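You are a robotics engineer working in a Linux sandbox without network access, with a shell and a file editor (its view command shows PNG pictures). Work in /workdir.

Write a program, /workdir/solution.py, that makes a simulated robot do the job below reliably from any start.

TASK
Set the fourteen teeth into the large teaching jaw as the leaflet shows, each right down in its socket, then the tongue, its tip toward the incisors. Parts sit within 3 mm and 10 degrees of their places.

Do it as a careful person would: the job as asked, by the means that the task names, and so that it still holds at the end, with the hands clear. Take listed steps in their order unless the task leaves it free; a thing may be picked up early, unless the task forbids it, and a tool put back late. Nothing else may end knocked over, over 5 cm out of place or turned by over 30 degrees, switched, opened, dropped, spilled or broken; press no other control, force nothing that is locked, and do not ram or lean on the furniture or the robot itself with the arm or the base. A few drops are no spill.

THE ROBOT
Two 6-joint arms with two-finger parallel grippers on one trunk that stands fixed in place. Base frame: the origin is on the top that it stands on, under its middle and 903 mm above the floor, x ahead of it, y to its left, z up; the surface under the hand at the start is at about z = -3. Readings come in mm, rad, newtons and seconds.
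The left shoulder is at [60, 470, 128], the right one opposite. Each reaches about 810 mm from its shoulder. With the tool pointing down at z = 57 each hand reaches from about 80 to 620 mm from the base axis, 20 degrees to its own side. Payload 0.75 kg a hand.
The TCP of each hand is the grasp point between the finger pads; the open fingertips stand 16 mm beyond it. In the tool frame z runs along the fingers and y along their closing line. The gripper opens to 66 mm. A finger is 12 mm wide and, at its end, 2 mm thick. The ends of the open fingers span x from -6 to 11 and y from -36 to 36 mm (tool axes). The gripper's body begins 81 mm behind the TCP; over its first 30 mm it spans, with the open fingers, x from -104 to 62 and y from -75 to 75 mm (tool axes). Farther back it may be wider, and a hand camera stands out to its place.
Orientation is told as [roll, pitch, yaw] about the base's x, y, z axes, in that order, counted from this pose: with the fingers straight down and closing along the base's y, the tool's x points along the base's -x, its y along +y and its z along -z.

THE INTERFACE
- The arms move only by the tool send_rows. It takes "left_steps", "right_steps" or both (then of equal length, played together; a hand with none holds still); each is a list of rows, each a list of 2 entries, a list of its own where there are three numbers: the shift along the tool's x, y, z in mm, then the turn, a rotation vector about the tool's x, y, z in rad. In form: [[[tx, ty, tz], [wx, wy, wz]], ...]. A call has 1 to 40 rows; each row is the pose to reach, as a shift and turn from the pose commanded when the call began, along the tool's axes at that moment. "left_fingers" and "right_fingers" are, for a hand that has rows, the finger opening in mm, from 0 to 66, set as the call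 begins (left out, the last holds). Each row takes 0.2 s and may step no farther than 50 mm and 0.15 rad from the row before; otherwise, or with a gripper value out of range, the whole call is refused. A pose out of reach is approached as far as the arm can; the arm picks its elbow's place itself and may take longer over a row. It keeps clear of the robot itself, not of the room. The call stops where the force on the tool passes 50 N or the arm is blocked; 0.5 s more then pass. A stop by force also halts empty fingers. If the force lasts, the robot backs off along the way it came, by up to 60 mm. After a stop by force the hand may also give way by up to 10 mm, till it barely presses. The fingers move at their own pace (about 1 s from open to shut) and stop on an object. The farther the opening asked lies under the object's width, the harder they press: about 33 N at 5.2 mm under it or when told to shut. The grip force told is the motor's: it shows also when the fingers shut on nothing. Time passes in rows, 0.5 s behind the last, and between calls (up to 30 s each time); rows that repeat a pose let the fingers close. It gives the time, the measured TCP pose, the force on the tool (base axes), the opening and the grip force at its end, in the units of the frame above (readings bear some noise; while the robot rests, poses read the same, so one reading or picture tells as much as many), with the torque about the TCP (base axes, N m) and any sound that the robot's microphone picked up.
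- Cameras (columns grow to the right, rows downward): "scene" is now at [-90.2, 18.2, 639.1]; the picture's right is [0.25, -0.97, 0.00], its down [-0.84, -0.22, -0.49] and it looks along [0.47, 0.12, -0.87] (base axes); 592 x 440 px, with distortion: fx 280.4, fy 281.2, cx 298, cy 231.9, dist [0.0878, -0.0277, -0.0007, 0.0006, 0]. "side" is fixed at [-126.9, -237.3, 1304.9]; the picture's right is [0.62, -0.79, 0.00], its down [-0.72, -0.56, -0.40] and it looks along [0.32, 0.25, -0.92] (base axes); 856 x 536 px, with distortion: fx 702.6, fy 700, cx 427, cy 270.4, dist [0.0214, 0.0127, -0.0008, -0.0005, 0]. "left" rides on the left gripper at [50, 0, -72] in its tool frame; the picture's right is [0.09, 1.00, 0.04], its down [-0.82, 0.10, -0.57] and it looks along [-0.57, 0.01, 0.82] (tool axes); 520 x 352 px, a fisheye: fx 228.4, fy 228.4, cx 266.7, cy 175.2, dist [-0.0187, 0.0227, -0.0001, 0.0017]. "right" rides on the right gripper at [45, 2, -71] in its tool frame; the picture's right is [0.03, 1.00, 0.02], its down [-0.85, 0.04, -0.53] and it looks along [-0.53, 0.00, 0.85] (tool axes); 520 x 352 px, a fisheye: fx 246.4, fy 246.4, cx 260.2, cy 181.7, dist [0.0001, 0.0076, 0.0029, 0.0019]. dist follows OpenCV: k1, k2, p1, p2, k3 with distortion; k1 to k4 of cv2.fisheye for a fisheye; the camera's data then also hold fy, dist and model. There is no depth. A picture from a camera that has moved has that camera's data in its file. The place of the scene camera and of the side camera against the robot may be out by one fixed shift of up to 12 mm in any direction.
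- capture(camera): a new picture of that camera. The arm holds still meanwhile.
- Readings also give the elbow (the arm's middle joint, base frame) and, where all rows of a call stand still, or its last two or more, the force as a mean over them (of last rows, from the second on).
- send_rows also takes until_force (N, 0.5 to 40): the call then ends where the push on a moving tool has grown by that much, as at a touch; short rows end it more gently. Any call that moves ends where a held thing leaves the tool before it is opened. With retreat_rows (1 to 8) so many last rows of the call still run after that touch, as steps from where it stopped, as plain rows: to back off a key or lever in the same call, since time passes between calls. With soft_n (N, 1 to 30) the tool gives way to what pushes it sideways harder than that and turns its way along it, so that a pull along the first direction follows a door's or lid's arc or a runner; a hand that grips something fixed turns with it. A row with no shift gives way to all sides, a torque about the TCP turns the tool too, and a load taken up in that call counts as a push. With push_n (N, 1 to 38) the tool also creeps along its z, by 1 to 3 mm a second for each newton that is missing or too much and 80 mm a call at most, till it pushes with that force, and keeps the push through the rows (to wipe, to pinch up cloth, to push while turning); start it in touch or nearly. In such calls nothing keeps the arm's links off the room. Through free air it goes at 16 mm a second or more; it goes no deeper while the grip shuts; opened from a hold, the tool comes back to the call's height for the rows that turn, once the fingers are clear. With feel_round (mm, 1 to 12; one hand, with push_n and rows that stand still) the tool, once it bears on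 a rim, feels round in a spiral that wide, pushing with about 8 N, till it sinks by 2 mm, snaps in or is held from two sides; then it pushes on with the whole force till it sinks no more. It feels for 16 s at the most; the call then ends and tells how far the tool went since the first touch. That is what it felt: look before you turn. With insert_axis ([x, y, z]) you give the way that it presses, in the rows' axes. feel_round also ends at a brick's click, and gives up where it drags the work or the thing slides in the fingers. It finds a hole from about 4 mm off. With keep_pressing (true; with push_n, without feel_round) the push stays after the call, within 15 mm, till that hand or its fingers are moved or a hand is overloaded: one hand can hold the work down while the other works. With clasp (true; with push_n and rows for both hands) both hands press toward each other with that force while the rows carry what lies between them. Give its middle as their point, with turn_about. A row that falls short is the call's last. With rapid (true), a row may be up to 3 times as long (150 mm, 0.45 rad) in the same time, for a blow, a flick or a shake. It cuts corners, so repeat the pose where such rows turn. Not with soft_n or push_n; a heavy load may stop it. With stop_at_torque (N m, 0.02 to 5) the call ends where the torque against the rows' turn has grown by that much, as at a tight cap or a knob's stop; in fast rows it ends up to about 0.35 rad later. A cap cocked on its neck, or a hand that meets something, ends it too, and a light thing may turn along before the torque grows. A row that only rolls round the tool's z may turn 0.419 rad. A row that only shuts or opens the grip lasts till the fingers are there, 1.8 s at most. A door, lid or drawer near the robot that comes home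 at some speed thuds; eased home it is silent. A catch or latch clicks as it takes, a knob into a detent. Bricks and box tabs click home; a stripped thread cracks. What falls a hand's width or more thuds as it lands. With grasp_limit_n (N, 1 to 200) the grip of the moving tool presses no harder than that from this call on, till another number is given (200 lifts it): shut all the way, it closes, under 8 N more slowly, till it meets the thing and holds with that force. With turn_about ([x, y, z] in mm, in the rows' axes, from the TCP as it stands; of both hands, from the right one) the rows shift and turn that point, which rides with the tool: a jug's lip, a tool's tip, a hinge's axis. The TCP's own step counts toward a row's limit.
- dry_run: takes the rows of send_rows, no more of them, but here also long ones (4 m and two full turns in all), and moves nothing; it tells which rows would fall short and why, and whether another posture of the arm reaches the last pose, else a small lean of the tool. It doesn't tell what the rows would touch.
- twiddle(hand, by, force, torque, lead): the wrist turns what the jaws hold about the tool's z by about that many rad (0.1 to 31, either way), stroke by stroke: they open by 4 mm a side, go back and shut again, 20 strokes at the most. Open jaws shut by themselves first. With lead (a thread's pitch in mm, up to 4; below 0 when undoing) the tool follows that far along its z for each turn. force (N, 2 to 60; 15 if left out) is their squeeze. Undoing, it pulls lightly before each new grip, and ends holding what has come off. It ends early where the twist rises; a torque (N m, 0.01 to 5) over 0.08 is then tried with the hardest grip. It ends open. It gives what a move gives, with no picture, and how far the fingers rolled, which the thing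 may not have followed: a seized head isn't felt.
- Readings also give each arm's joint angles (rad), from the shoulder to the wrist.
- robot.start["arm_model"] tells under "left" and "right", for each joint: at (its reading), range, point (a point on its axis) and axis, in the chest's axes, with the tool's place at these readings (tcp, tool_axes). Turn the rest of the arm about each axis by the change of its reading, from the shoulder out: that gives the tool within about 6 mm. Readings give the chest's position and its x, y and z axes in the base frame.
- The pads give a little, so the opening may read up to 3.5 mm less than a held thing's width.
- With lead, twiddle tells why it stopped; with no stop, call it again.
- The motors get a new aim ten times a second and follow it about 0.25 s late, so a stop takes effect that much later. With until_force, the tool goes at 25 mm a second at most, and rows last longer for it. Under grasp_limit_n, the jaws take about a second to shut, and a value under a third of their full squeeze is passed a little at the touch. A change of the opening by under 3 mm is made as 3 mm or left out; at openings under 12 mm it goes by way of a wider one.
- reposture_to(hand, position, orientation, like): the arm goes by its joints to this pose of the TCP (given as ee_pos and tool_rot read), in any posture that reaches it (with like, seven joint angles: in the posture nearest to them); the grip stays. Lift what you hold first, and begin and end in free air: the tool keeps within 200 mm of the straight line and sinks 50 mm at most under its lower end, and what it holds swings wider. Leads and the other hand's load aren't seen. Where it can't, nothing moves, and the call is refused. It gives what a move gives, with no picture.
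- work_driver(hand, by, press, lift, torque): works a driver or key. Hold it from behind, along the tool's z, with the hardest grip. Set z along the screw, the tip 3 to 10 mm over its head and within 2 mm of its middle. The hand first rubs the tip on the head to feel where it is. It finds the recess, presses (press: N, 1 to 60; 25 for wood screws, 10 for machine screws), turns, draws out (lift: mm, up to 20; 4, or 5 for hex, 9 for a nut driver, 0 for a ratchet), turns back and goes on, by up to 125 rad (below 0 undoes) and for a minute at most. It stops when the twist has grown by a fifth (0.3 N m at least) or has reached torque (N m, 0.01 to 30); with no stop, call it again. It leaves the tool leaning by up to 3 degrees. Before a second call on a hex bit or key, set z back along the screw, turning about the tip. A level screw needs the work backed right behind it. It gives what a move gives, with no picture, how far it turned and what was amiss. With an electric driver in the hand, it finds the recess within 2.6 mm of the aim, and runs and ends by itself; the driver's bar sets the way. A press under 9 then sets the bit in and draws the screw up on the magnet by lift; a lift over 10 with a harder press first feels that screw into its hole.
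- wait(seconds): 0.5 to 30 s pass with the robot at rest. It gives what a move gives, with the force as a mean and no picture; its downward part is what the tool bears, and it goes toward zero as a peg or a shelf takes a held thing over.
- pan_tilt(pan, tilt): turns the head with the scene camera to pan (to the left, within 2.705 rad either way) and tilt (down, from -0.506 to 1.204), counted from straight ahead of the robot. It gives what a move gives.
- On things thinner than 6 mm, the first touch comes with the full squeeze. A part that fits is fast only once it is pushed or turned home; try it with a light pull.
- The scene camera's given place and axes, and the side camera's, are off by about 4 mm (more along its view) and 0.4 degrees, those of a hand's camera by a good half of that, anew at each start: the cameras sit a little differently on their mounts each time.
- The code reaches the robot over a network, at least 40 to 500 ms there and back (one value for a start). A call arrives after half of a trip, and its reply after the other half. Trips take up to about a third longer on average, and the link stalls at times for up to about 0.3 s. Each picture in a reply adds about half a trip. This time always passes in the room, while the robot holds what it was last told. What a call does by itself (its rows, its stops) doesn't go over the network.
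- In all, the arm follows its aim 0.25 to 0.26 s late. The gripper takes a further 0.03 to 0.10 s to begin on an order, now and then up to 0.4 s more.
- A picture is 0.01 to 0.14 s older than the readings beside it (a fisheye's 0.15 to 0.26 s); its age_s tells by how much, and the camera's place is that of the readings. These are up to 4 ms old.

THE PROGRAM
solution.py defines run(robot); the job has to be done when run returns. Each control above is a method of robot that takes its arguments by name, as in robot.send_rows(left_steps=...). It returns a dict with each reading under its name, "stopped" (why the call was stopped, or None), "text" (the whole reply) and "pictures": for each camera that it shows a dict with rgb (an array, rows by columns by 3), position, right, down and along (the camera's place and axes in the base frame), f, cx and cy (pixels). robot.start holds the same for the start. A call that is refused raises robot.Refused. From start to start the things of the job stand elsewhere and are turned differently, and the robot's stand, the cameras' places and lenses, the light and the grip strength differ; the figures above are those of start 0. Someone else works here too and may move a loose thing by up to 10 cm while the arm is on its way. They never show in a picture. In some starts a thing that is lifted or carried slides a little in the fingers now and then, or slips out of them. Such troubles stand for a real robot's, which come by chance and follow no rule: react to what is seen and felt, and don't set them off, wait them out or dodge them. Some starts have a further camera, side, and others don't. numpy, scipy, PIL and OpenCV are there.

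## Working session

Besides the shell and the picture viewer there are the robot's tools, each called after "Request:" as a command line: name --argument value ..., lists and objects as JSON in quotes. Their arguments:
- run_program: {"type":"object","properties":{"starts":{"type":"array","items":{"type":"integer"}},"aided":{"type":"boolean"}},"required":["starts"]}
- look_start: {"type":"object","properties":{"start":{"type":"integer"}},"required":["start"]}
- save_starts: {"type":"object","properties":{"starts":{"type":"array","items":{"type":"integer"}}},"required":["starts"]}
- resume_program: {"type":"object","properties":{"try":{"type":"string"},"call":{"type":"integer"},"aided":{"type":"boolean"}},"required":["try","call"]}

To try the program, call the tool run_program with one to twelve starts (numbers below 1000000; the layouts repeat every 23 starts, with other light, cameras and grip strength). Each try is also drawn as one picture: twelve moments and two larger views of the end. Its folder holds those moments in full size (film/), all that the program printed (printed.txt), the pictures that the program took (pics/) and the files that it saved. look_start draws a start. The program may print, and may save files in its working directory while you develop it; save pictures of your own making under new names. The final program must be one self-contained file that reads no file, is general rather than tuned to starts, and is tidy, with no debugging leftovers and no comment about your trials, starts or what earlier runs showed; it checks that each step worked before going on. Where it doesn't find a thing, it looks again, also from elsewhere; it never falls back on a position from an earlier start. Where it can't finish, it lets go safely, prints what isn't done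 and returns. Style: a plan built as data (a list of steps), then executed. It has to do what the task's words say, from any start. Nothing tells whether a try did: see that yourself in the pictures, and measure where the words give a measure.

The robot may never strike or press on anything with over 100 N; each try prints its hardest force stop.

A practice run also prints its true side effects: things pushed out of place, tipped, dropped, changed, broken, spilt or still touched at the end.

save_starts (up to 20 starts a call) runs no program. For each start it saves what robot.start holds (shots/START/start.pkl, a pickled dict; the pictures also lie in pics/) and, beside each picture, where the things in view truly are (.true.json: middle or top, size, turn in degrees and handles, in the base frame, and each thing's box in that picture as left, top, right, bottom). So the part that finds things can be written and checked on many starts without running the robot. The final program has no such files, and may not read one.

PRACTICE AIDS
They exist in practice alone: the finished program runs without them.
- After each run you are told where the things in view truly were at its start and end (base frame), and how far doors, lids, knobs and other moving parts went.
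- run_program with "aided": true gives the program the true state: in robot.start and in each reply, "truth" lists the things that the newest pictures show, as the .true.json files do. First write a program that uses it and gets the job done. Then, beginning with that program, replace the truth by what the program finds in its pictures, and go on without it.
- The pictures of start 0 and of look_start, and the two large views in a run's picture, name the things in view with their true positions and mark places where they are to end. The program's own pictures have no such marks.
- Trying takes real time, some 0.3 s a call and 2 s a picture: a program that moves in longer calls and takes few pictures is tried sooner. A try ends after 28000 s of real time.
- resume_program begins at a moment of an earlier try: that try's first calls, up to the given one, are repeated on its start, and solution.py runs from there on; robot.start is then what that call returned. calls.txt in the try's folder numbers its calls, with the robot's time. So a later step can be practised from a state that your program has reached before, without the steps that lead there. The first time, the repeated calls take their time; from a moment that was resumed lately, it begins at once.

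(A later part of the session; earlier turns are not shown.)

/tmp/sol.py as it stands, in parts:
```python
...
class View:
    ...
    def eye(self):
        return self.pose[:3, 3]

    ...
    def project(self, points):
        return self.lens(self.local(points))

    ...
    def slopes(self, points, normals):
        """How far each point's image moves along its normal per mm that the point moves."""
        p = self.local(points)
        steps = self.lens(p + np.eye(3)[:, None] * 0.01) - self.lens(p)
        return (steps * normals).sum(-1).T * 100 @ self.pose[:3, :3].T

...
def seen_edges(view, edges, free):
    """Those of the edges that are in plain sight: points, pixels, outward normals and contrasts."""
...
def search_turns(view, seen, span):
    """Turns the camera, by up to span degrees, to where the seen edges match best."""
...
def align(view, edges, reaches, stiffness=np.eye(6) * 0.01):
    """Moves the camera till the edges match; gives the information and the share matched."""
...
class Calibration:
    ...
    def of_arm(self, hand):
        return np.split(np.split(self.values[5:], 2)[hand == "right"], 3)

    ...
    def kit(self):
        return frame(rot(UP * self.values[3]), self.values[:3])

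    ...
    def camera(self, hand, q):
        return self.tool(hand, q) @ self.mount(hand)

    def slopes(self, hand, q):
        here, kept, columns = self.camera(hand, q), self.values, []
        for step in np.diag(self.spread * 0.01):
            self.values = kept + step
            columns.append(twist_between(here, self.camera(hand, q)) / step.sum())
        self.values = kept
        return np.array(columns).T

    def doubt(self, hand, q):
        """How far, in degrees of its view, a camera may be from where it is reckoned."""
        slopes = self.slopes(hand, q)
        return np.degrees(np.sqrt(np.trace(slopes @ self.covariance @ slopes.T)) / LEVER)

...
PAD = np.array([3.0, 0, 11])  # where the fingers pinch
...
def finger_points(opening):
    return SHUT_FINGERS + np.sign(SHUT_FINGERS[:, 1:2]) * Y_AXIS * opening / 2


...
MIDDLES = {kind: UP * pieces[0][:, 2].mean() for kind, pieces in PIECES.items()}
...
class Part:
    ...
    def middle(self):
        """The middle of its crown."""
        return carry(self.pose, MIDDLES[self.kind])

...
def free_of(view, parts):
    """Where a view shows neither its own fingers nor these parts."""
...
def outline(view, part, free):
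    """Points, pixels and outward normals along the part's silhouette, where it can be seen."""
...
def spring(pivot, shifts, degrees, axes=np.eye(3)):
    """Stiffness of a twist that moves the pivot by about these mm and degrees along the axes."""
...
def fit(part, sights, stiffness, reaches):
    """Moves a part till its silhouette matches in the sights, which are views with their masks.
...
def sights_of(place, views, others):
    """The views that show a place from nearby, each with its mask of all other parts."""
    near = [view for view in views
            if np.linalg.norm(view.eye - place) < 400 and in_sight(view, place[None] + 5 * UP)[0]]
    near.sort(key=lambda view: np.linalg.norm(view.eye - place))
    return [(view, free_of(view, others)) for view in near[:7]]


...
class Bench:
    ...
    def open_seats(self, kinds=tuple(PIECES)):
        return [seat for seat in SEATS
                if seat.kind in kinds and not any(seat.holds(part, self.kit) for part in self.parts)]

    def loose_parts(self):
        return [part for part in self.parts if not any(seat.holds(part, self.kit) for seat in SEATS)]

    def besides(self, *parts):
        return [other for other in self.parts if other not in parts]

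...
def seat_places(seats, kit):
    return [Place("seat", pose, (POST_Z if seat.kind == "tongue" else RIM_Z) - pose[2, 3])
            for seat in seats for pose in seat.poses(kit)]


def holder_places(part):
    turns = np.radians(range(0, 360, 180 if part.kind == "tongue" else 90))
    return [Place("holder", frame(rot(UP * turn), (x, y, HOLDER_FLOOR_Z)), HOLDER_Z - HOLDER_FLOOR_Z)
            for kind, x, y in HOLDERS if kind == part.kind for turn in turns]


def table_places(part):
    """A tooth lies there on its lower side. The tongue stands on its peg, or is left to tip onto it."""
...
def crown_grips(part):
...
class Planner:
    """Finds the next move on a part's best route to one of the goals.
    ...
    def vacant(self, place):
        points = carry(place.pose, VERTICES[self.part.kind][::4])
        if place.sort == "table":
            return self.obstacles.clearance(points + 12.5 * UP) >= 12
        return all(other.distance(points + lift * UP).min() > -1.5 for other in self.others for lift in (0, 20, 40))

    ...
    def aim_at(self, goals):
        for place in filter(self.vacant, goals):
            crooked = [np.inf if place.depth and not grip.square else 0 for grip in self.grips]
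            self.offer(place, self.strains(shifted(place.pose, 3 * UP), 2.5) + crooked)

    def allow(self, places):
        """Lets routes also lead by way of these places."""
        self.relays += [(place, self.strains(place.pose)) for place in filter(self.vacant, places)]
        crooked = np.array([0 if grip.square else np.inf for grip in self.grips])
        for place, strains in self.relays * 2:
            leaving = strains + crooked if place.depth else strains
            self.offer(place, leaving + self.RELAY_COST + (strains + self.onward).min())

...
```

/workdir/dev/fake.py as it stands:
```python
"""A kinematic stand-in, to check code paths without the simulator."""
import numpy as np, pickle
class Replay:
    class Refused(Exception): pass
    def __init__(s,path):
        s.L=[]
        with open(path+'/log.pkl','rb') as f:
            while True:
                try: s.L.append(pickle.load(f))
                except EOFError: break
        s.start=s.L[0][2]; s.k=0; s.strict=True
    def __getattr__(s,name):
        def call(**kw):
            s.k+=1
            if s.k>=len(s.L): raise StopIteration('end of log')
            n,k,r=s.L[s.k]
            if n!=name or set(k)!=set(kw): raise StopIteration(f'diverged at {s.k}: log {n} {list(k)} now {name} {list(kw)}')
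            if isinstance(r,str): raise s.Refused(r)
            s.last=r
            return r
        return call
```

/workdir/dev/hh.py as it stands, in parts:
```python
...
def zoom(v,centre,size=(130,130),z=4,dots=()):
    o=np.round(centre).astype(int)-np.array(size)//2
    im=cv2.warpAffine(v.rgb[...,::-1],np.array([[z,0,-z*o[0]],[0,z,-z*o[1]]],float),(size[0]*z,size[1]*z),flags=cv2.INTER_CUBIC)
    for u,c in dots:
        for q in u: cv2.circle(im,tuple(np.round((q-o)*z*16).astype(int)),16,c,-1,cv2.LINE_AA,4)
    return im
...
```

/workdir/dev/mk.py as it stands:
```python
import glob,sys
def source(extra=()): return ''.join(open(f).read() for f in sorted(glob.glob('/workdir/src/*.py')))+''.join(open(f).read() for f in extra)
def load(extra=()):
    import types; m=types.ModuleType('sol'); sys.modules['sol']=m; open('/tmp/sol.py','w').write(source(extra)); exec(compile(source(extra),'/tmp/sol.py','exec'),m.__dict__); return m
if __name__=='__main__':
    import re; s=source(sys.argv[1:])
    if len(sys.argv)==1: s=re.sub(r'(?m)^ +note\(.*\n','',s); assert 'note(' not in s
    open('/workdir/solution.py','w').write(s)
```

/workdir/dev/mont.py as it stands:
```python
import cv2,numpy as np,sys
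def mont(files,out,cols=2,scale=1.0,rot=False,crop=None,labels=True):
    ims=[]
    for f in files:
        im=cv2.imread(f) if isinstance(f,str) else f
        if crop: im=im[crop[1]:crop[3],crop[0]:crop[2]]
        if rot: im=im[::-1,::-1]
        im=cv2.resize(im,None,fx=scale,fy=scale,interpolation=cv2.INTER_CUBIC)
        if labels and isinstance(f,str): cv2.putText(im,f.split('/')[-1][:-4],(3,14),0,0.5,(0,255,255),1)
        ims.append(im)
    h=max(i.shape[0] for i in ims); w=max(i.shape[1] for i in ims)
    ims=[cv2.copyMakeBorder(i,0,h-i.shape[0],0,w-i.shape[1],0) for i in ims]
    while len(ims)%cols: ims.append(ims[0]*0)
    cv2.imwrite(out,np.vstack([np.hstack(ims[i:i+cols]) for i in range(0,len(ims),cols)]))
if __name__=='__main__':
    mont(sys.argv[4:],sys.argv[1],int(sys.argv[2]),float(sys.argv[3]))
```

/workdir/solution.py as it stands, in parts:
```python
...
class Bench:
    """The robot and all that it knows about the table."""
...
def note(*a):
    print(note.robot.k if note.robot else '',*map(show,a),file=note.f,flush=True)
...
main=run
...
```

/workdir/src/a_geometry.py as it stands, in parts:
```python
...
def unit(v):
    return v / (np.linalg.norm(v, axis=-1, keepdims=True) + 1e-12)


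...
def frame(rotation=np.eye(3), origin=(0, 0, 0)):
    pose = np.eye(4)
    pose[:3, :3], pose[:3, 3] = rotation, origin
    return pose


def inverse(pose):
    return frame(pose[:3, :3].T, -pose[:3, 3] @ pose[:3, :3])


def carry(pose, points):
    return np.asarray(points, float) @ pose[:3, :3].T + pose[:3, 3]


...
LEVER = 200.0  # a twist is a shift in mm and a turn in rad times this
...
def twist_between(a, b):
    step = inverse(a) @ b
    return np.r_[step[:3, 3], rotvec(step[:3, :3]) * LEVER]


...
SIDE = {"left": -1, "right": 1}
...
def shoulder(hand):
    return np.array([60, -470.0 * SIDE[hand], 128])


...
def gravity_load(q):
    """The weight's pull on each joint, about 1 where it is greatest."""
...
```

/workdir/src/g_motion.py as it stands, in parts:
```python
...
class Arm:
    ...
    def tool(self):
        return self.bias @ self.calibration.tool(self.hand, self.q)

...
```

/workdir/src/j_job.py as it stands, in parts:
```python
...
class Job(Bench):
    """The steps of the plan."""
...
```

```bash
cd /workdir && export OMP_NUM_THREADS=1 && python3 dev/brief.py runs/017_start14 all | head -32 | cut -c1-170
```

```text
##### runs/017_start14 39 moves

     41 stock v16 n15 pre(191 -180 2 t80 m0.75) mol(-337 -100 8 t75 m0.73)
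41 mol(170 10 43 t0 m0.80) right y10 >seat 75,17 2.58 c.93/60 c.81/67 w0.1/0.56 t.70 e[0.9 0.7 -2.2] t.71 c.92/106
66 mol(-202 93 41 t0 m0.81) left y10 >seat -75,17 2.68 c.97/71 c.79/82 w0.4/0.51 t.78 e[0.5 -0.7 3.6] t.73 c.89/105
92 mol(-200 -36 41 t1 m0.81) left y10 >seat -81,50 2.91 c.95/70 c.85/80 w-0.0/1.39 t.69 e[-1.1 -0.4 -2.4] t.66 c.82/99
119 mol(-337 -100 8 t75 m0.73) left rough80 >table -208,-185 15.23 c.76/108 c.75/111 w-0.1/0.60 c.79/199~2.24
140 mol(-170 -191 8 t75 m0) left rough40 >table -148,-185 13.29 c.73/96 c.74/109 w-0.0/1.21 c.75/167~2.92
158 mol(-110 -191 7 t75 m0) left rough40 >table -209,-187 15.34 c.75/98 c.77/110 w-0.4/1.05 c.76/168~2.91
178 mol(-172 -190 8 t75 m0) left rough40 >table -209,-187 16.33 c.73/98 c.76/109 w-0.4/1.39 c.77/168~2.72
197 mol(-172 -191 8 t75 m0) left rough40 >table -209,-187 16.33 c.75/97 c.75/109 w-0.4/0.41 c.76/166~3.16
215 mol(-173 -191 8 t75 m0) left rough40 >table -209,-187 16.32 c.74/98 c.77/110 w-0.4/0.38 c.77/169~2.06
233 mol(-170 -191 8 t75 m0) left rough40 >table -209,-187 17.44 c.74/98 c.75/110 w-0.5/0.39 c.76/170~2.75
251 mol(-171 -192 8 t75 m0) left rough40 >table -209,-187 16.33 c.76/97 c.75/110 w-0.4/1.23 c.77/170~2.10
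269 mol(-170 -190 8 t75 m0) left rough50 >table -258,-167 15.24 c.79/99 c.73/112 w-0.4/0.41 c.77/184~2.91
287 mol(-235 -196 8 t76 m0) left rough50 >table -148,-186 14.62 c.80/99 c.75/112 w-0.3/0.38 c.79/181~2.83
305 mol(-112 -191 8 t75 m0) left rough40 >table -208,-186 13.33 c.75/97 c.76/110 w-0.2/1.07 c.77/166~4.22
328 mol(-174 -191 8 t75 m0) left rough40 >table -209,-187 15.28 c.74/97 c.78/110 w-0.4/1.03 c.76/169~3.15
346 mol(-173 -191 8 t75 m0) left rough40 >table -148,-186 14.99 c.76/97 c.76/110 w-0.4/1.30 c.77/168~2.96
364 mol(-110 -191 7 t75 m0) left rough40 >table -209,-187 16.41 c.75/98 c.77/110 w-0.4/1.01 c.78/170~3.38
382 mol(-173 -190 8 t75 m0) left rough40 >table -209,-187 15.27 c.74/97 c.75/110 w-0.4/1.36 c.77/167~2.36
402 mol(-171 -191 8 t75 m0) left rough40 >table -209,-187 16.33 c.76/98 c.76/110 w-0.4/0.82 c.78/169~2.36
420 mol(-171 -190 8 t75 m0) left rough40 >table -209,-187 16.32 c.75/97 c.74/110 w-0.5/0.42 c.78/172~2.34
438 mol(-170 -190 8 t75 m0) left rough40 >table -209,-187 16.32 c.74/97 c.75/110 w-0.4/1.60 c.77/170~1.88
456 mol(-170 -191 8 t75 m0) left rough40 >table -209,-187 16.33 c.73/97 c.77/110 w-0.4/1.78 c.78/171~2.45
474 mol(-172 -190 8 t75 m0) left rough40 >table -209,-187 16.34 c.74/98 c.74/110 w-0.4/0.62 c.77/169~2.21
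492 mol(-171 -191 8 t75 m0) left rough40 >table -209,-187 16.33 c.76/98 c.75/109 w-0.4/1.78 c.76/167~2.36
511 pre(43 -146 38 t0 m0.80) right y10 >seat 56,-28 2.67 c.89/69 c.83/89 w-0.1/1.20 t.76 e[0.2 -0.0 -1.1] t.85 c.90/89
541 pre(-170 23 48 t1 m0.81) left y10 >seat -56,-28 2.68 c.95/55 c.87/71 w0.3/0.73 t.74~2.80 556 hitch I.84[-0.2 -0.0 4.7|0 -1 -1] t.84 e[0.1 -0.7 1.9] t.87 c.90/80
578 pre(-285 -160 38 t0 m0.75) left y10 >seat -66,-8 2.98 c.86/63 c.88/84 w-0.2/0.75 t.83 e[0.1 0.3 2.3] t.89 c.86/54
603 pre(191 -180 2 t80 m0.75) right y50 >seat 66,-8 6.69 c.74/104 c.71/107 w0.2/1.26 I.65[-0.2 0.0 -0.5|1 1 -0] t.70~1.41 e[0.3 0.3 0.1] t.62 c.89/30
633 can(-251 -39 55 t0 m0.81) left y-0 >seat -42,-45 3.52 c.93/39 c.92/66 w0.3/1.53 t.80 e[0.4 -0.1 0.1] t.79 c.88/62
```

```bash
cd /workdir && export OMP_NUM_THREADS=1 && cat > dev/snap.py <<'E'
"""snap.py run_dir call…: replays with the sources of that run and keeps the job at the first move/look from each call on"""
import sys,pickle,copy,types; sys.path.insert(0,'dev')
import mk; from fake import Replay
d=sys.argv[1]; want=sorted(map(int,sys.argv[2:]))
src=open('dev/sol_%s.py'%d.split('/')[1][:3]).read()
S=types.ModuleType('sol'); sys.modules['sol']=S; exec(compile(src,'sol','exec'),S.__dict__)
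r=S.note.robot=Replay(d); S.note.f=open('/dev/null','w')
olook=S.Bench.look; views={}
def look(self,arm):
    v=olook(self,arm); views[r.k]=v
    if want and r.k>=want[0]:
        k=want.pop(0); rb=self.robot; self.robot=None
        for a in self.arms.values(): a.robot=None
        pickle.dump((self,{q:w for q,w in views.items() if q>r.k-45}),open(f'{d}/snap{k}.pkl','wb')); print('kept',k,r.k)
        self.robot=rb
        for a in self.arms.values(): a.robot=rb
        if not want: raise StopIteration('done')
    return v
S.Bench.look=look
try: S.main(r)
except (StopIteration,RuntimeError) as e: print(e)
E
cp solution.py dev/sol_017.py; cat >> dev/hh.py <<'E'

def snap(d,k): return pickle.load(open(f'runs/{d}/snap{k}.pkl','rb'))
E
(python3 dev/snap.py runs/017_start14 118 196 &  python3 dev/snap.py runs/017_start4 41 95 150 365; wait); (python3 dev/snap.py runs/017_start12 143 501 637 675 771 & (python3 dev/snap.py runs/017_start5 138 423;  python3 dev/snap.py runs/017_start11 383); wait)
```

```text
kept 118 119
kept 196 197
done
kept 41 41
kept 95 97
kept 150 153
kept 365 368
done
kept 138 138
kept 423 423
done
kept 383 383
done
kept 143 143
kept 501 501
kept 637 637
kept 675 675
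kept 771 771
done
```

```bash
cd /workdir && export OMP_NUM_THREADS=1 && cat dev/mont.py && cat > dev/t34.py <<'E'
from hh import *
for k in (118,196):
    j,V=snap('017_start14',k); p=[p for p in j.loose_parts() if p.kind=='molar'][0]; print(p.pose[2,:3].round(2).tolist(),p.middle)
    P=Planner(j,p,crown_grips(p)); P.aim_at(seat_places(j.open_seats(['molar']),j.kit)); on0=P.onward.copy(); P.allow(holder_places(p)); on1=P.onward.copy(); P.allow(table_places(p))
    for g,t,a,b,c in zip(P.grips,P.taking,on0,on1,P.onward):
        if np.isfinite(t): print(g.hand,g.square,'y',g.tool[:3,1],'tilt %.0f'%np.degrees(np.arctan2(-g.tool[2,0],-g.tool[2,2])),'%.1f %.1f %.1f %.1f'%(t,a,b,c))
    print([ (pl.pose[:2,3],P.vacant(pl)) for pl in holder_places(p)[::4]])
E
python3 dev/t34.py
```

```text
import cv2,numpy as np,sys
def mont(files,out,cols=2,scale=1.0,rot=False,crop=None,labels=True):
    ims=[]
    for f in files:
        im=cv2.imread(f) if isinstance(f,str) else f
        if crop: im=im[crop[1]:crop[3],crop[0]:crop[2]]
        if rot: im=im[::-1,::-1]
        im=cv2.resize(im,None,fx=scale,fy=scale,interpolation=cv2.INTER_CUBIC)
        if labels and isinstance(f,str): cv2.putText(im,f.split('/')[-1][:-4],(3,14),0,0.5,(0,255,255),1)
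        ims.append(im)
    h=max(i.shape[0] for i in ims); w=max(i.shape[1] for i in ims)
    ims=[cv2.copyMakeBorder(i,0,h-i.shape[0],0,w-i.shape[1],0) for i in ims]
    while len(ims)%cols: ims.append(ims[0]*0)
    cv2.imwrite(out,np.vstack([np.hstack(ims[i:i+cols]) for i in range(0,len(ims),cols)]))
if __name__=='__main__':
    mont(sys.argv[4:],sys.argv[1],int(sys.argv[2]),float(sys.argv[3]))
[0.78, 0.57, 0.26] [-336.5  -99.6    8. ]
left False y [ 0.6 -0.8  0. ] tilt 80 3.0 inf inf 12.2
left False y [ 0.6 -0.8  0. ] tilt 90 3.2 inf inf 12.5
left False y [ 0.6 -0.8  0. ] tilt 100 4.1 inf inf 13.4
left False y [-0.6  0.8  0. ] tilt -100 5.1 inf inf 13.9
left False y [-0.6  0.8  0. ] tilt -90 3.4 inf inf 12.8
left False y [-0.6  0.8  0. ] tilt -80 3.2 inf inf 12.6
left False y [-0.6  0.8  0. ] tilt -70 3.1 inf inf 12.6
left False y [-0.6  0.8  0. ] tilt -60 4.1 inf inf 12.6
[(array([-170.2,  -38.9]), True), (array([-170.2,   85.4]), True), (array([-250.5,   85.4]), True), (array([170.2,   9.9]), True)]
[0.74, 0.63, 0.24] [-170.2 -190.8   10.1]
left True y [-0. -1.  0.] tilt 40 7.4 inf 15.1 15.1
right True y [-0. -1.  0.] tilt 40 7.0 2.3 2.3 2.3
left True y [-0. -1.  0.] tilt 50 7.4 inf 15.5 15.5
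right True y [-0. -1.  0.] tilt 50 7.7 3.0 3.0 3.0
left True y [0. 1. 0.] tilt -100 8.5 inf inf 20.8
left True y [0. 1. 0.] tilt -40 7.9 inf 10.6 10.6
right True y [0. 1. 0.] tilt -40 7.5 2.8 2.8 2.8
left False y [ 0.6 -0.8  0. ] tilt 40 2.0 inf inf 14.3
right False y [ 0.6 -0.8  0. ] tilt 40 2.6 inf inf 14.9
left False y [ 0.6 -0.8  0. ] tilt 50 2.3 inf inf 14.6
right False y [ 0.6 -0.8  0. ] tilt 50 5.0 inf inf 15.1
left False y [ 0.6 -0.8  0. ] tilt 60 2.7 inf inf 14.9
left False y [ 0.6 -0.8  0. ] tilt 70 2.9 inf inf 15.2
left False y [ 0.6 -0.8  0. ] tilt 80 3.0 inf inf 15.3
left False y [ 0.6 -0.8  0. ] tilt 90 3.3 inf inf 15.6
left False y [ 0.6 -0.8  0. ] tilt 100 4.4 inf inf 16.7
left False y [-0.6  0.8  0. ] tilt -100 5.4 inf inf 17.2
left False y [-0.6  0.8  0. ] tilt -90 3.6 inf inf 15.9
left False y [-0.6  0.8  0. ] tilt -80 3.4 inf inf 15.7
left False y [-0.6  0.8  0. ] tilt -70 3.6 inf inf 15.9
left False y [-0.6  0.8  0. ] tilt -60 3.7 inf inf 16.0
right False y [-0.6  0.8  0. ] tilt -60 3.1 inf inf 15.4
left False y [-0.6  0.8  0. ] tilt -50 3.8 inf inf 16.1
right False y [-0.6  0.8  0. ] tilt -50 3.0 inf inf 15.3
left False y [-0.6  0.8  0. ] tilt -40 3.6 inf inf 15.9
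right False y [-0.6  0.8  0. ] tilt -40 2.8 inf inf 15.1
left False y [-0.6  0.8  0. ] tilt -30 3.3 inf inf 15.6
left False y [-0.6  0.8  0. ] tilt -20 4.4 inf inf 16.5
[(array([-170.2,  -38.9]), True), (array([-170.2,   85.4]), True), (array([-250.5,   85.4]), True), (array([170.2,   9.9]), True)]
```

```bash
cd /workdir && export OMP_NUM_THREADS=1 && cat > dev/t35.py <<'E'
"""replay with the sources of that run; records presses and final confirms"""
import sys,pickle,types; sys.path.insert(0,'dev')
from fake import Replay
import numpy as np
for d in sys.argv[1:]:
    S=types.ModuleType('sol'); sys.modules['sol']=S; exec(compile(open('dev/sol_%s.py'%d.split('/')[1][:3]).read(),'sol','exec'),S.__dict__)
    r=Replay(d); out=[]; looks=[]; J=[]
    oinit=S.Job.__init__
    def init(s,rb): oinit(s,rb); J.append(s)
    S.Job.__init__=init
    def note(*a):
        if a[0]=='pressed':
            arm=[x for x in J[0].arms.values() if x.load][0]; out.append(dict(k=r.k,kind=arm.load.kind,rel=a[1],F=a[2],tool=arm.tool,in_hand=arm.in_hand,opening=arm.opening,scale=J[0].calibration.scale))
    S.note=note
    oal=S.align; last=[0]
    def al(*a,**k): x=oal(*a,**k); last[0]=x[1]; return x
    S.align=al; ol=S.Bench.look
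    def look(s,arm):
        before=s.calibration.camera(arm.hand,arm.q); doubt=s.calibration.doubt(arm.hand,arm.q); v=ol(s,arm); looks.append(dict(k=r.k,hand=arm.hand,q=arm.q,share=last[0],doubt=doubt,step=S.twist_between(before,v.measured[0]),bias=arm.bias,tool=arm.tool,values=s.calibration.values,measured=v.measured,held=bool(arm.load))); return v
    S.Bench.look=look
    try: S.main(r)
    except (StopIteration,RuntimeError) as e: print(e)
    pickle.dump((out,looks,J[0].calibration),open(d+'/press.pkl','wb'))
E
(python3 dev/t35.py runs/017_start{21,2,8,11,10,15} & python3 dev/t35.py runs/017_start{4,5,18,19,12}; wait) > /tmp/t35.txt 2>&1 &
sleep 570; cat /tmp/t35.txt; ls runs/017*/press.pkl
```

```text
runs/017_start10/press.pkl
runs/017_start11/press.pkl
runs/017_start15/press.pkl
runs/017_start18/press.pkl
runs/017_start19/press.pkl
runs/017_start2/press.pkl
runs/017_start21/press.pkl
runs/017_start4/press.pkl
runs/017_start5/press.pkl
runs/017_start8/press.pkl
```

```bash
cd /workdir && export OMP_NUM_THREADS=1 && cat > dev/t36.py <<'E'
from hh import *
import glob
rows={}
for f in sorted(glob.glob('runs/017*/press.pkl')):
    P,L,c=pickle.load(open(f,'rb'))
    for p in P:
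        pose=p['tool']@p['in_hand']
        if pose[2,3]<14: continue
        tips=carry(p['tool'],finger_points(p['opening'])/p['scale'])[:,2].min()
        rows.setdefault(p['kind'],[]).append((p['rel'][2,3],tips,p['F']))
        if p['kind']=='canine': print(f[9:16],p['k'],'h %.1f tips %.1f'%(p['rel'][2,3],tips),'pad in part',carry(inverse(p['in_hand']),PAD),p['opening'],'%.3f'%p['scale'])
for k,r in rows.items():
    r=np.array(r); print(k,len(r),'h',np.percentile(r[:,0],[0,10,50,90,100]),'tips',np.percentile(r[:,1],[0,10,50,90,100]),'F',np.percentile(r[:,2],[0,10,50,90,100]))
E
python3 dev/t36.py
```

```text
start10 260 h 0.8 tips 59.1 pad in part [-0.  -0.2 42.1] 15.1 1.005
start10 285 h 0.8 tips 59.2 pad in part [-1.1 -0.1 42.3] 15.6 1.004
start11 360 h 0.8 tips 58.0 pad in part [-0.3  0.1 41.7] 14.9 0.979
start11 386 h 4.6 tips 62.7 pad in part [-0.1 -0.2 42.4] 16.0 0.979
start11 402 h 2.8 tips 62.0 pad in part [-0.6 -0.2 43.4] 15.8 0.979
start11 417 h 2.6 tips 61.4 pad in part [-0.2 -0.2 43. ] 15.8 0.979
start11 428 h 3.2 tips 61.8 pad in part [-0.1 -0.3 42.8] 15.8 0.979
start11 438 h 2.5 tips 61.1 pad in part [-0.  -0.3 42.7] 15.7 0.979
start11 449 h 2.2 tips 60.6 pad in part [ 0.1 -0.3 42.6] 15.7 0.979
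start15 289 h 1.1 tips 58.4 pad in part [ 0.  -0.  41.6] 14.7 0.970
start15 349 h 0.3 tips 58.1 pad in part [ 0.3  0.1 42.1] 14.7 0.970
start18 413 h 0.8 tips 58.7 pad in part [ 0.3 -0.1 41.8] 15.4 0.998
start18 437 h 1.0 tips 58.6 pad in part [ 0.8  0.1 41.5] 15.1 0.998
start19 353 h 0.5 tips 58.9 pad in part [ 0.1  0.1 42.4] 15.2 0.989
start19 378 h 0.7 tips 58.6 pad in part [ 1.2 -0.  41.9] 15.2 0.989
start2/ 257 h 0.9 tips 58.7 pad in part [ 0.4 -0.1 42.2] 14.8 0.983
start2/ 282 h 4.2 tips 60.0 pad in part [ 0.4  0.1 40.1] 15.4 0.983
start2/ 321 h 0.8 tips 58.7 pad in part [-0.3 -0.1 42.1] 15.0 0.982
start21 364 h 1.7 tips 58.8 pad in part [ 0.6 -0.2 41.4] 15.1 0.985
start21 390 h 3.7 tips 59.9 pad in part [-0.1 -0.1 41.3] 15.0 0.985
start21 406 h 3.0 tips 58.6 pad in part [ 0.4 -0.1 40.7] 15.0 0.985
start21 449 h 1.4 tips 58.6 pad in part [ 0.9  0.2 41.4] 15.1 0.985
start4/ 409 h 0.6 tips 59.1 pad in part [-0.1  0.  41.8] 16.1 1.040
start4/ 433 h 0.1 tips 59.7 pad in part [-0.7 -0.2 42.9] 16.1 1.040
start5/ 363 h 2.1 tips 58.7 pad in part [-0.8  0.1 40.4] 15.3 1.002
start5/ 391 h 2.4 tips 58.8 pad in part [ 0.4  0.2 40.3] 15.3 1.002
start8/ 351 h 3.3 tips 58.7 pad in part [ 0.4 -0.  39.3] 15.3 1.003
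start8/ 390 h 0.6 tips 58.6 pad in part [ 1.1 -0.1 41.9] 15.3 1.003
start8/ 414 h 2.0 tips 58.6 pad in part [-2.   0.  40.4] 15.1 1.003
molar 41 h [-1.  -0.7  0.   1.1  4.2] tips [60.4 62.8 64.2 66.  69.3] F [ 2.7  8.2 11.7 13.1 15.4]
premolar 40 h [-2.4 -1.1 -0.4  0.5  1.5] tips [60.1 63.8 65.4 66.8 67.5] F [ 6.   7.9 12.  13.1 13.8]
canine 29 h [0.1 0.6 1.4 3.3 4.6] tips [58.  58.5 58.8 61.5 62.7] F [10.2 11.5 13.8 15.  16.4]
incisor 41 h [-1.6 -1.1 -0.2  1.3  2.2] tips [57.8 58.1 58.9 66.1 66.9] F [ 3.4  7.9 11.3 13.4 15.3]
tongue 10 h [-1.2 -1.1 -0.7 -0.1  0. ] tips [32.1 42.2 44.  46.1 46.2] F [ 2.1  5.2  8.5 11.5 11.9]
```

```bash
cd /workdir && export OMP_NUM_THREADS=1 && cat > dev/t37.py <<'E'
from hh import *
ims=[]
for d,k,xy in (('017_start12',501,(-26,-56)),('017_start12',637,(-9,-61)),('017_start12',771,(-9,-61)),('017_start5',423,(9,-61))):
    j,V=snap(d,k); p=min(j.parts,key=lambda p:np.linalg.norm(p.middle[:2]-xy)); views=[V[q] for q in sorted(V)[-2:]]
    seen=Part(p.kind,p.pose); s=sights_of(p.middle,views,j.besides(p)); print(len(s),fit(seen,s,spring(MIDDLES[p.kind],2,4,p.pose[:3,:3].T),(7,5,3,2,2)),seen.middle-p.middle)
    s2=Part(p.kind,p.pose); print(fit(s2,s,spring(MIDDLES[p.kind],.5,2,p.pose[:3,:3].T),(3,2,2)),s2.middle-p.middle)
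    for v in views:
        fr=free_of(v,j.besides(p)); ims.append(zoom(v,v.project(p.middle),(70,70),5,[(outline(v,p,fr)[1],(0,255,0)),(outline(v,seen,fr)[1],(255,0,0))]))
mont(ims,'v/a.png',4)
E
python3 dev/t37.py
```

```text
2 (np.float64(0.8287059340175391), 24) [-0.9 -0.9 -3.5]
(np.float64(0.557749145384392), 26) [-0.4 -0.1  0. ]
2 (np.float64(0.827788349952704), 26) [-0.3 -0.3 -3. ]
(np.float64(0.8550295233196274), 27) [ 0.   0.1 -0.1]
2 (np.float64(0.828857316376192), 22) [ 0.4 -0.5 -3.7]
(np.float64(0.795907806370608), 22) [-0.   0.2 -0. ]
2 (np.float64(0.7973725727317587), 21) [-1.6  1.5  1.4]
(np.float64(0.5629224319813017), 24) [0.  0.1 0. ]
```

View /workdir/v/a.png

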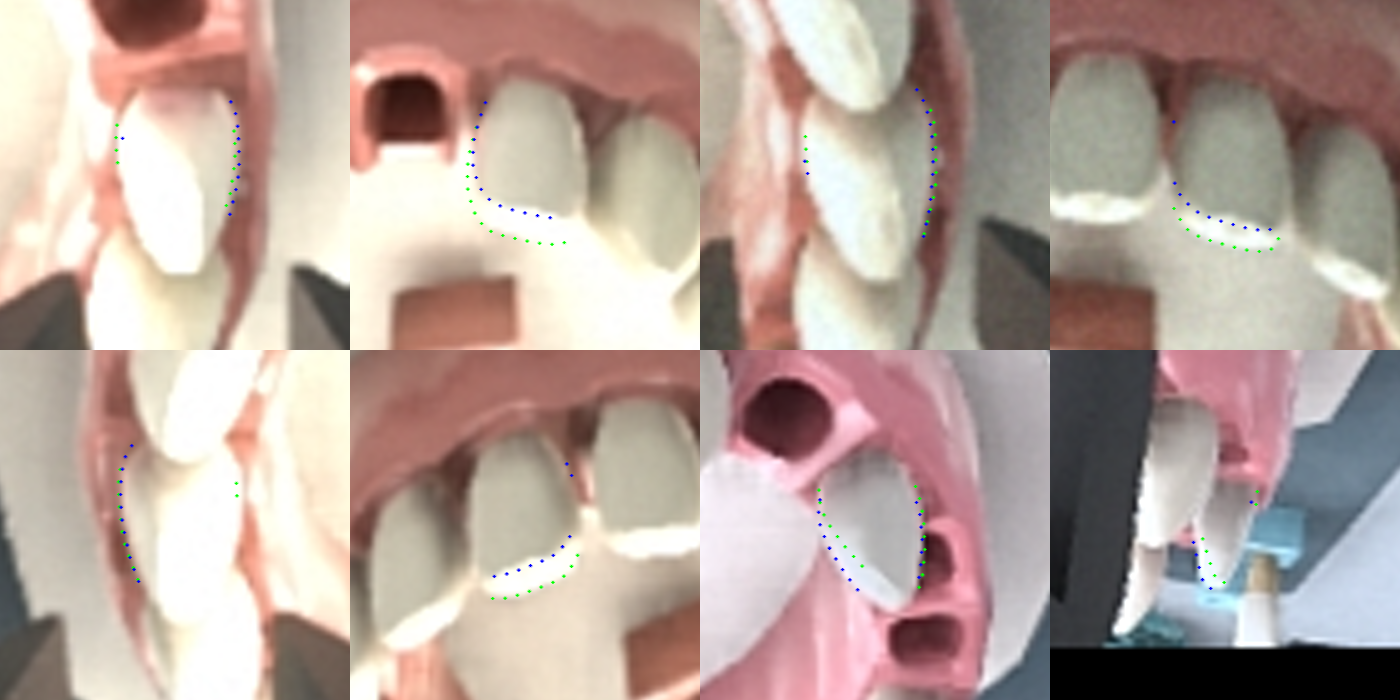

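```bash
cd /workdir && export OMP_NUM_THREADS=1 && cat > dev/t38.py <<'E'
from hh import *
import glob
for f in sorted(glob.glob('runs/017*/press.pkl')):
    P,L,c=pickle.load(open(f,'rb'))
    for h in SIDE:
        s=np.array([l['share'] for l in L if l['hand']==h]); st=np.array([l['step'] for l in L[16:] if l['hand']==h])
        print(f[9:16],h,len(s),'share',np.percentile(100*s,[0,10,50,90]),'step rms',np.sqrt((st**2).mean(0)),'off',np.degrees(c.of_arm(h)[0]))
P,L,c=pickle.load(open('runs/017_start4/press.pkl','rb'))
for l in L:
    if l['hand']=='right' and l['k']<165: print(l['k'],'%.2f %.2f'%(l['share'],l['doubt']),l['step'],l['q'],l['tool'][:3,3])
E
python3 dev/t38.py
```

```text
start10 left 63 share [59.  72.2 81.4 88.5] step rms [1.  1.1 0.7 0.6 0.6 0.5] off [ 1.6  1.5 -0.2 -3.6  0.9 -1.5]
start10 right 70 share [62.7 70.5 79.8 87.5] step rms [0.7 0.7 0.9 0.8 0.6 0.4] off [ 1.7  1.3 -0.1 -5.1  1.3 -2.8]
start11 left 86 share [ 0.  65.8 81.3 90.9] step rms [1.1 1.  1.8 1.1 0.9 0.7] off [-1.9 -0.9 -0.2  5.3  0.8  1.5]
start11 right 89 share [62.3 73.9 82.1 88.4] step rms [1.  0.7 0.8 0.7 0.6 0.5] off [-0.6 -0.9  0.1  2.  -0.4 -1.3]
start15 left 55 share [48.1 66.8 81.8 90.4] step rms [0.6 0.8 0.5 0.7 0.5 0.4] off [-0.   0.2 -0.2 -0.8  1.1  3.3]
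start15 right 94 share [61.4 74.1 84.7 92.2] step rms [0.7 1.  0.7 0.8 0.7 0.6] off [ 0.5  0.6 -0.1 -0.6  0.4  5.5]
start18 left 95 share [ 0.  63.5 79.6 89. ] step rms [0.7 0.8 0.7 0.9 0.7 0.5] off [ 1.1  0.2 -0.1 -0.5 -2.1  3.4]
start18 right 82 share [54.  70.2 81.9 90.6] step rms [0.5 0.7 0.6 0.7 0.5 0.4] off [-0.7 -0.   0.3  0.1  1.1 -1.5]
start19 left 86 share [ 0.  70.1 81.3 86.8] step rms [0.9 1.1 0.9 1.  0.6 0.8] off [-1.8 -0.1 -0.1  5.5  0.8  1.4]
start19 right 72 share [ 0.  72.1 84.2 91.7] step rms [0.5 0.8 0.6 0.7 0.5 0.4] off [ 1.   0.1 -0.4 -2.8  0.2  1.8]
start2/ left 64 share [ 0.  66.5 81.9 86.8] step rms [0.8 1.1 0.8 1.1 0.7 0.6] off [ 0.4  0.2  0.1 -0.9  0.  -1.3]
start2/ right 81 share [55.1 70.9 83.8 91. ] step rms [0.7 1.  0.9 1.1 0.7 0.7] off [ 1.1  0.5 -0.1 -2.3  0.3 -0.6]
start21 left 82 share [51.5 65.  76.  84.3] step rms [0.7 0.9 0.6 0.6 0.6 0.6] off [-0.5 -0.3 -0.2  0.5  2.  -1.5]
start21 right 105 share [52.  66.3 80.9 90.3] step rms [0.8 1.  1.  0.8 0.6 0.7] off [-1.  -0.2 -0.2  3.7  1.   3.4]
start4/ left 96 share [60.4 74.2 84.3 89.9] step rms [0.7 0.9 0.8 1.4 0.6 0.7] off [-0.6 -0.8  0.2  4.  -1.2 -0.8]
start4/ right 85 share [ 0.  50.1 84.4 89.6] step rms [1.6 1.3 1.9 1.5 1.2 2.1] off [-1.1 -0.7  0.4  1.7  1.8 -0.8]
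start5/ left 99 share [ 0.  53.6 77.  87.4] step rms [0.6 0.9 0.7 0.9 0.8 0.6] off [ 0.6  0.6 -0.5 -1.3 -1.2 -4.6]
start5/ right 85 share [61.1 73.3 82.4 88.8] step rms [0.6 0.9 0.7 0.7 0.5 0.5] off [-0.7  0.2  0.3  1.8 -0.3  0.3]
start8/ left 45 share [57.2 65.7 81.3 87. ] step rms [0.8 0.6 0.6 0.7 0.6 0.6] off [ 0.5  0.1  0.7 -1.  -0.5 -0.7]
start8/ right 132 share [43.9 71.6 83.3 91.5] step rms [0.6 0.8 0.7 0.8 0.6 0.5] off [ 0.4  0.4  0.3 -0.7 -0.6  2.8]
8 0.83 11.98 [-10.8   7.   25.2   4.6   4.    2.4] [ 0.9  0.2  1.2 -0.   1.7  0.3] [ 89.6 -31.9 230.2]
10 0.84 1.43 [-1.5  1.1  0.9 -1.1  1.3 -0.9] [ 1.1 -0.2  1.8  0.   1.3 -0.4] [ 114.8 -135.   203. ]
12 0.78 0.82 [ 2.3 -1.3 -0.8 -0.7 -0.6  0.5] [ 1.3 -0.5  2.1 -0.3  1.5  1.4] [ 199.9 -189.3  197.6]
14 0.76 0.75 [ 1.7 -1.7  1.3  1.8  1.5  0.8] [ 0.1 -0.3  2.   0.3  1.4 -1.4] [325.1 -44.  197.4]
16 0.86 0.33 [ 0.5 -2.1 -0.1 -2.1 -0.3 -0.5] [ 0.6 -0.1  1.7 -0.1  1.5 -2.4] [221.3 -32.4 221.2]
19 0.65 0.31 [ 2.4 -2.7  1.2 -1.6 -2.  -1.5] [ 0.6  0.1  1.4 -0.   1.6  2.3] [201.2  22.1 220.1]
21 0.79 0.27 [ 0.6  0.7  2.6  2.5 -0.9 -0.4] [ 0.5  0.2  1.3 -0.   1.6  0.5] [214.5  65.5 208.9]
23 0.88 0.34 [-0.6 -3.5  1.4 -1.2  1.   1.4] [ 0.7  0.6  0.8  0.1  1.7 -0.7] [100.3 109.  199.7]
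94 0.36 0.34 [ 0.4 -2.1  4.6  2.6  2.   3.7] [ 0.7  0.7  1.   0.3  1.  -0.8] [-26.8 123.7  89.5]
97 0.42 0.34 [ 8.2  0.   9.5 -4.8 -0.6 -6.5] [ 0.7  0.7  1.1  0.4  0.9 -0.9] [-21.5 124.8  48.9]
102 0.83 0.27 [ 0.9  0.3  1.3 -0.6  2.2  0.3] [ 0.6  0.2  1.6  0.5  1.  -1.1] [ 83.7  47.9 137.2]
104 0.73 0.23 [ 1.3  0.2  1.2 -0.6  1.6 -0.6] [ 0.6  0.3  1.7  0.5  0.9 -1.2] [ 84.6  48.8 113.8]
107 0.63 0.20 [ 1.2  0.2  1.  -0.2  1.1 -0.5] [ 0.6  0.3  1.7  0.6  0.9 -1.2] [85.9 49.1 99.5]
114 0.78 0.17 [ 1.1 -0.5 -0.1 -0.9  0.1 -0.1] [ 0.6  0.3  1.7  0.5  0.9 -1.2] [ 88.5  52.  116.3]
116 0.85 0.20 [ 0.3  0.5 -1.  -0.7  0.9  0.9] [ 0.9  0.1  1.6 -0.3  1.1  0.7] [ 93.2  18.5 157.2]
129 0.73 0.22 [ 0.6  1.2 -0.5 -0.5 -0.4  0.2] [ 1.  -0.3  2.4  0.9  0.6 -1.3] [  73.5 -175.2  148.2]
149 0.15 0.25 [ 2.6 -3.3  2.2 -2.6 -2.2 -5.2] [ 1.1  0.8  0.9  0.3  1.  -0.6] [-167.3  -38.9   90.6]
163 0.17 0.25 [ 5.3 -0.5  2.7  1.2 -3.1 -9.5] [ 1.1  0.8  0.9  0.3  1.  -0.6] [-167.5  -38.2   92. ]
```

```bash
cd /workdir && export OMP_NUM_THREADS=1 && cat > dev/t39.py <<'E'
from hh import *
ims=[]
for d,k,ks in (('017_start4',95,(94,97)),('017_start4',150,(149,)),('017_start4',365,(362,365)),('017_start12',675,(673,675))):
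    j,V=snap(d,k); c=j.calibration
    for q in [q for q in V if min(ks)<=q<=max(ks)]:
        v=V[q]; free=free_of(v,j.parts); start=c.camera(v.hand,v.q); E=lambda: seen_edges(v,j.kit.edges,free)
        for name,span,re in (('narrow',0,(4,2,2)),('wide',0,(12,8,5,3,2,2)),('search',3,(8,5,3,2,2))):
            v.pose=start
            if span: search_turns(v,E(),span)
            i,s=align(v,E,re); print(d,q,name,'%.2f'%s,len(E()[0]),twist_between(start,v.pose))
        if q in (97,149,675): ims.append(zoom(v,np.array([260,176]),(520,352),1,[(E()[1],(0,255,0))]))
mont(ims,'v/a.png',3)
P,L,c=pickle.load(open('runs/017_start4/press.pkl','rb'))
np.set_printoptions(precision=3)
print(L[15]['values'][:5],L[15]['values'][23:]); print(c.values[:5],c.values[23:]); print(np.sqrt(np.diag(c.stiffness))[-6:],np.sqrt(np.diag(c.stiffness))[17:23])
E
python3 dev/t39.py
```

```text
017_start4 94 narrow 0.33 79 [ 4.  -1.4  6.3 -0.   0.7 -0.3]
017_start4 94 wide 0.66 84 [ 1.6  0.2  1.1 -3.1  3.   2.4]
017_start4 94 search 0.65 85 [ 1.1 -0.6  1.2 -4.   3.3  3.1]
017_start4 97 narrow 0.42 65 [ 8.2  0.   9.5 -4.8 -0.6 -6.5]
017_start4 97 wide 0.34 65 [10.3  1.9  6.4 -3.8 -2.3 -8.9]
017_start4 97 search 0.61 70 [ 5.3  1.9  1.5 -2.1  0.9  0.2]
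017_start4 149 narrow 0.29 109 [ 4.7 -2.2  2.8 -1.9 -2.8 -9.2]
017_start4 149 wide 0.81 110 [ 2.3  5.4 -3.  -3.  -0.3  0.1]
017_start4 149 search 0.81 111 [ 2.2  5.3 -3.1 -3.1 -0.3  0.1]
017_start4 363 narrow 0.00 21 [0. 0. 0. 0. 0. 0.]
017_start4 363 wide 0.00 21 [0. 0. 0. 0. 0. 0.]
017_start4 363 search 0.00 22 [ 0.   0.  -3.  -2.6  2.6 -0. ]
017_start12 673 narrow 0.49 107 [-1.   4.2 -3.4  3.1 -1.  -1.1]
017_start12 673 wide 0.50 107 [-1.   4.3 -3.3  3.3 -1.  -1. ]
017_start12 673 search 0.50 106 [-0.9  4.3 -3.4  3.2 -1.1 -1.1]
017_start12 675 narrow 0.37 75 [-0.4  0.3 -0.6  0.3 -1.  -2.2]
017_start12 675 wide 0.33 83 [-1.3  1.5  0.9  1.9  0.9 -3.7]
017_start12 675 search 0.37 73 [-0.1 -0.2  0.4  0.2  1.1 -7.3]
[351.339 -49.305  10.151  -1.509   1.036] [-0.02  -0.018 -0.004  0.027  0.034 -0.013  0.     0.02  -0.004  0.005 -0.001  0.    -0.319 -0.341 -0.08  -0.853  0.642  0.115]
[351.984 -49.402   8.99   -1.511   1.04 ] [-0.019 -0.012  0.006  0.029  0.031 -0.013  0.     0.001 -0.008  0.005  0.005  0.    -0.282 -0.478 -0.202 -1.279  0.627  0.17 ]
[34.855 34.393 17.252 14.714 18.812  6.994] [35.287 33.1   12.94  12.765 17.717  8.095]
```

View /workdir/v/a.png

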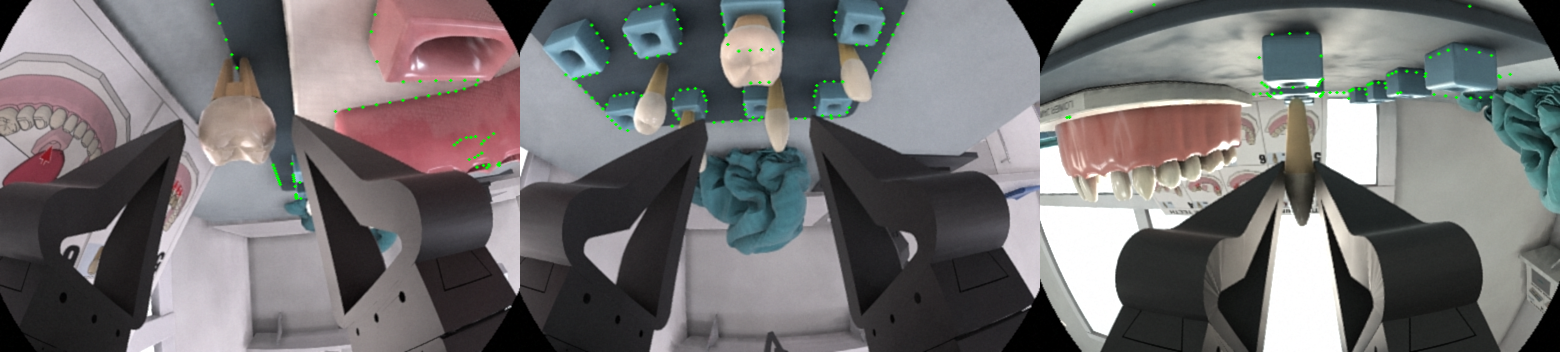

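```bash
cd /workdir && export OMP_NUM_THREADS=1 && cat > dev/t40.py <<'E'
from hh import *
import glob
np.set_printoptions(precision=2)
D=[]
for f in sorted(glob.glob('runs/017*/press.pkl')):
    P,L,c=pickle.load(open(f,'rb')); rows=[]
    for n,l in enumerate(L):
        if l['share']<0.62: continue
        h,q=l['hand'],l['q']; cam=c.camera(h,q); Sl=c.slopes(h,q); o=5 if h=='left' else 23
        Jq=Sl[:,o:o+6]; K=c.kit
        base=K@frame(cam[:3,:3],cam[:3,3]*c.scale); R=base[:3,:3]; p=base[:3,3]
        shift=lambda d:np.r_[d@R,0,0,0]; turn=lambda a,at:np.r_[np.cross(a,p-at)@R,a@R*LEVER]
        el,wr,tool=links(h,q); sh=shoulder(h); g=gravity_load(q)
        F=dict(kit=Sl[:,:5]*c.spread[:5],off=Jq*c.spread[5:11],flex=Jq*g*.007,mount=Sl[:,o+12:o+18]*.05,
          gain=Jq*(q-[.7,0,1.7,0,1.3,0])*.007,ecc=np.hstack([Jq*np.sin(q),Jq*np.cos(q)])*.005,ecc2=np.hstack([Jq*np.sin(2*q),Jq*np.cos(2*q)])*.003,
          sgn=Jq*np.tanh(g*30)*.003,bshift=np.array([shift(d) for d in np.eye(3)]).T*2,btilt=np.array([turn(d,sh) for d in np.eye(3)[:2]]).T*.005,
          links=np.array([shift(unit(d)) for d in (el-sh,wr-el,tool[:3,2])]).T*1.5,tool=Sl[:,o+12:o+18]*1.0,
          zero=Jq[:,:1]*0)
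        for j in range(6): F['ecc_%d'%j]=F['ecc'][:,[j,j+6]]
        I=l['measured'][1]; W=np.linalg.solve(I*0.4**2+np.eye(6),I)
        rows.append((h,n,twist_between(cam,l['measured'][0])+Sl@(c.values-c.prior)-Sl[:,o+12:o+18]@c.values[o+12:o+18],W,F,q))
    D.append((f[9:16],rows))
pickle.dump(D,open('/tmp/D.pkl','wb'))
E
cat > dev/t41.py <<'E'
import pickle,numpy as np
np.set_printoptions(precision=2,suppress=True,linewidth=200)
D=pickle.load(open('/tmp/D.pkl','rb'))
def test(keys):
    out=[];big=[]
    for name,rows in D:
        N=None; chi=[]
        for h,n,y,W,F,q in rows:
            A=np.hstack([F[k.split('*')[0]]*(float(k.split('*')[1]) if '*' in k else 1) for k in ['off','flex','mount']+keys]); X=np.hstack([F['kit'],A*(h=='left'),A*(h=='right')])
            if N is None: N=np.eye(X.shape[1]); g=np.zeros(len(N))
            e=y-X@np.linalg.solve(N,g)
            if n>=16: chi.append(e@W@e*0.16)
            N+=X.T@W@X; g+=X.T@W@y
        out.append(np.sqrt(np.mean(chi))); big.append(np.sqrt(max(chi)))
    print('%-34s'%'+'.join(keys),'%.2f max %.2f'%(np.mean(out),np.mean(big)),np.array(out))
if __name__=='__main__':
  for k in ['zero','gain','ecc','ecc2','sgn','bshift','btilt','links','tool']+['ecc_%d'%j for j in range(6)]: test([k])
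  test(['ecc','tool']); test(['ecc','tool','bshift','btilt','links']); test(['ecc','tool','ecc2']);test(['ecc','tool','sgn'])
E
python3 dev/t40.py && python3 dev/t41.py
```

```text
zero                               1.39 max 4.07 [1.41 1.57 1.29 1.1  1.42 1.52 1.39 1.8  1.24 1.17]
gain                               1.36 max 4.13 [1.33 1.48 1.28 1.1  1.41 1.52 1.32 1.72 1.25 1.17]
ecc                                1.36 max 4.37 [1.33 1.49 1.27 1.08 1.4  1.52 1.32 1.73 1.26 1.18]
ecc2                               1.38 max 4.41 [1.36 1.51 1.28 1.08 1.43 1.53 1.35 1.78 1.27 1.21]
sgn                                1.40 max 4.08 [1.43 1.57 1.29 1.1  1.42 1.53 1.39 1.81 1.24 1.17]
bshift                             1.33 max 3.94 [1.24 1.38 1.28 1.1  1.38 1.51 1.31 1.68 1.24 1.17]
btilt                              1.13 max 3.05 [1.15 1.34 0.93 0.99 1.16 1.22 1.24 1.12 1.07 1.07]
links                              1.33 max 3.91 [1.24 1.39 1.29 1.09 1.39 1.51 1.3  1.67 1.23 1.16]
tool                               1.40 max 4.03 [1.41 1.58 1.29 1.11 1.43 1.54 1.41 1.82 1.25 1.19]
ecc_0                              1.38 max 4.10 [1.39 1.56 1.27 1.08 1.42 1.53 1.36 1.79 1.23 1.17]
ecc_1                              1.40 max 4.20 [1.41 1.58 1.28 1.1  1.42 1.53 1.4  1.83 1.25 1.18]
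ecc_2                              1.37 max 4.17 [1.32 1.51 1.28 1.1  1.4  1.51 1.35 1.75 1.26 1.18]
ecc_3                              1.39 max 4.08 [1.41 1.57 1.29 1.1  1.42 1.52 1.39 1.8  1.24 1.17]
ecc_4                              1.39 max 4.12 [1.41 1.58 1.28 1.1  1.43 1.51 1.4  1.8  1.24 1.18]
ecc_5                              1.39 max 4.09 [1.42 1.57 1.29 1.09 1.43 1.53 1.4  1.79 1.23 1.17]
ecc+tool                           1.37 max 4.40 [1.31 1.49 1.28 1.09 1.42 1.54 1.34 1.76 1.27 1.19]
ecc+tool+bshift+btilt+links        1.07 max 3.30 [0.91 1.17 0.95 0.99 1.14 1.19 1.16 1.02 1.07 1.06]
ecc+tool+ecc2                      1.38 max 4.58 [1.33 1.48 1.3  1.09 1.43 1.55 1.34 1.78 1.29 1.22]
ecc+tool+sgn                       1.37 max 4.43 [1.32 1.5  1.28 1.09 1.42 1.54 1.34 1.77 1.27 1.2 ]
```

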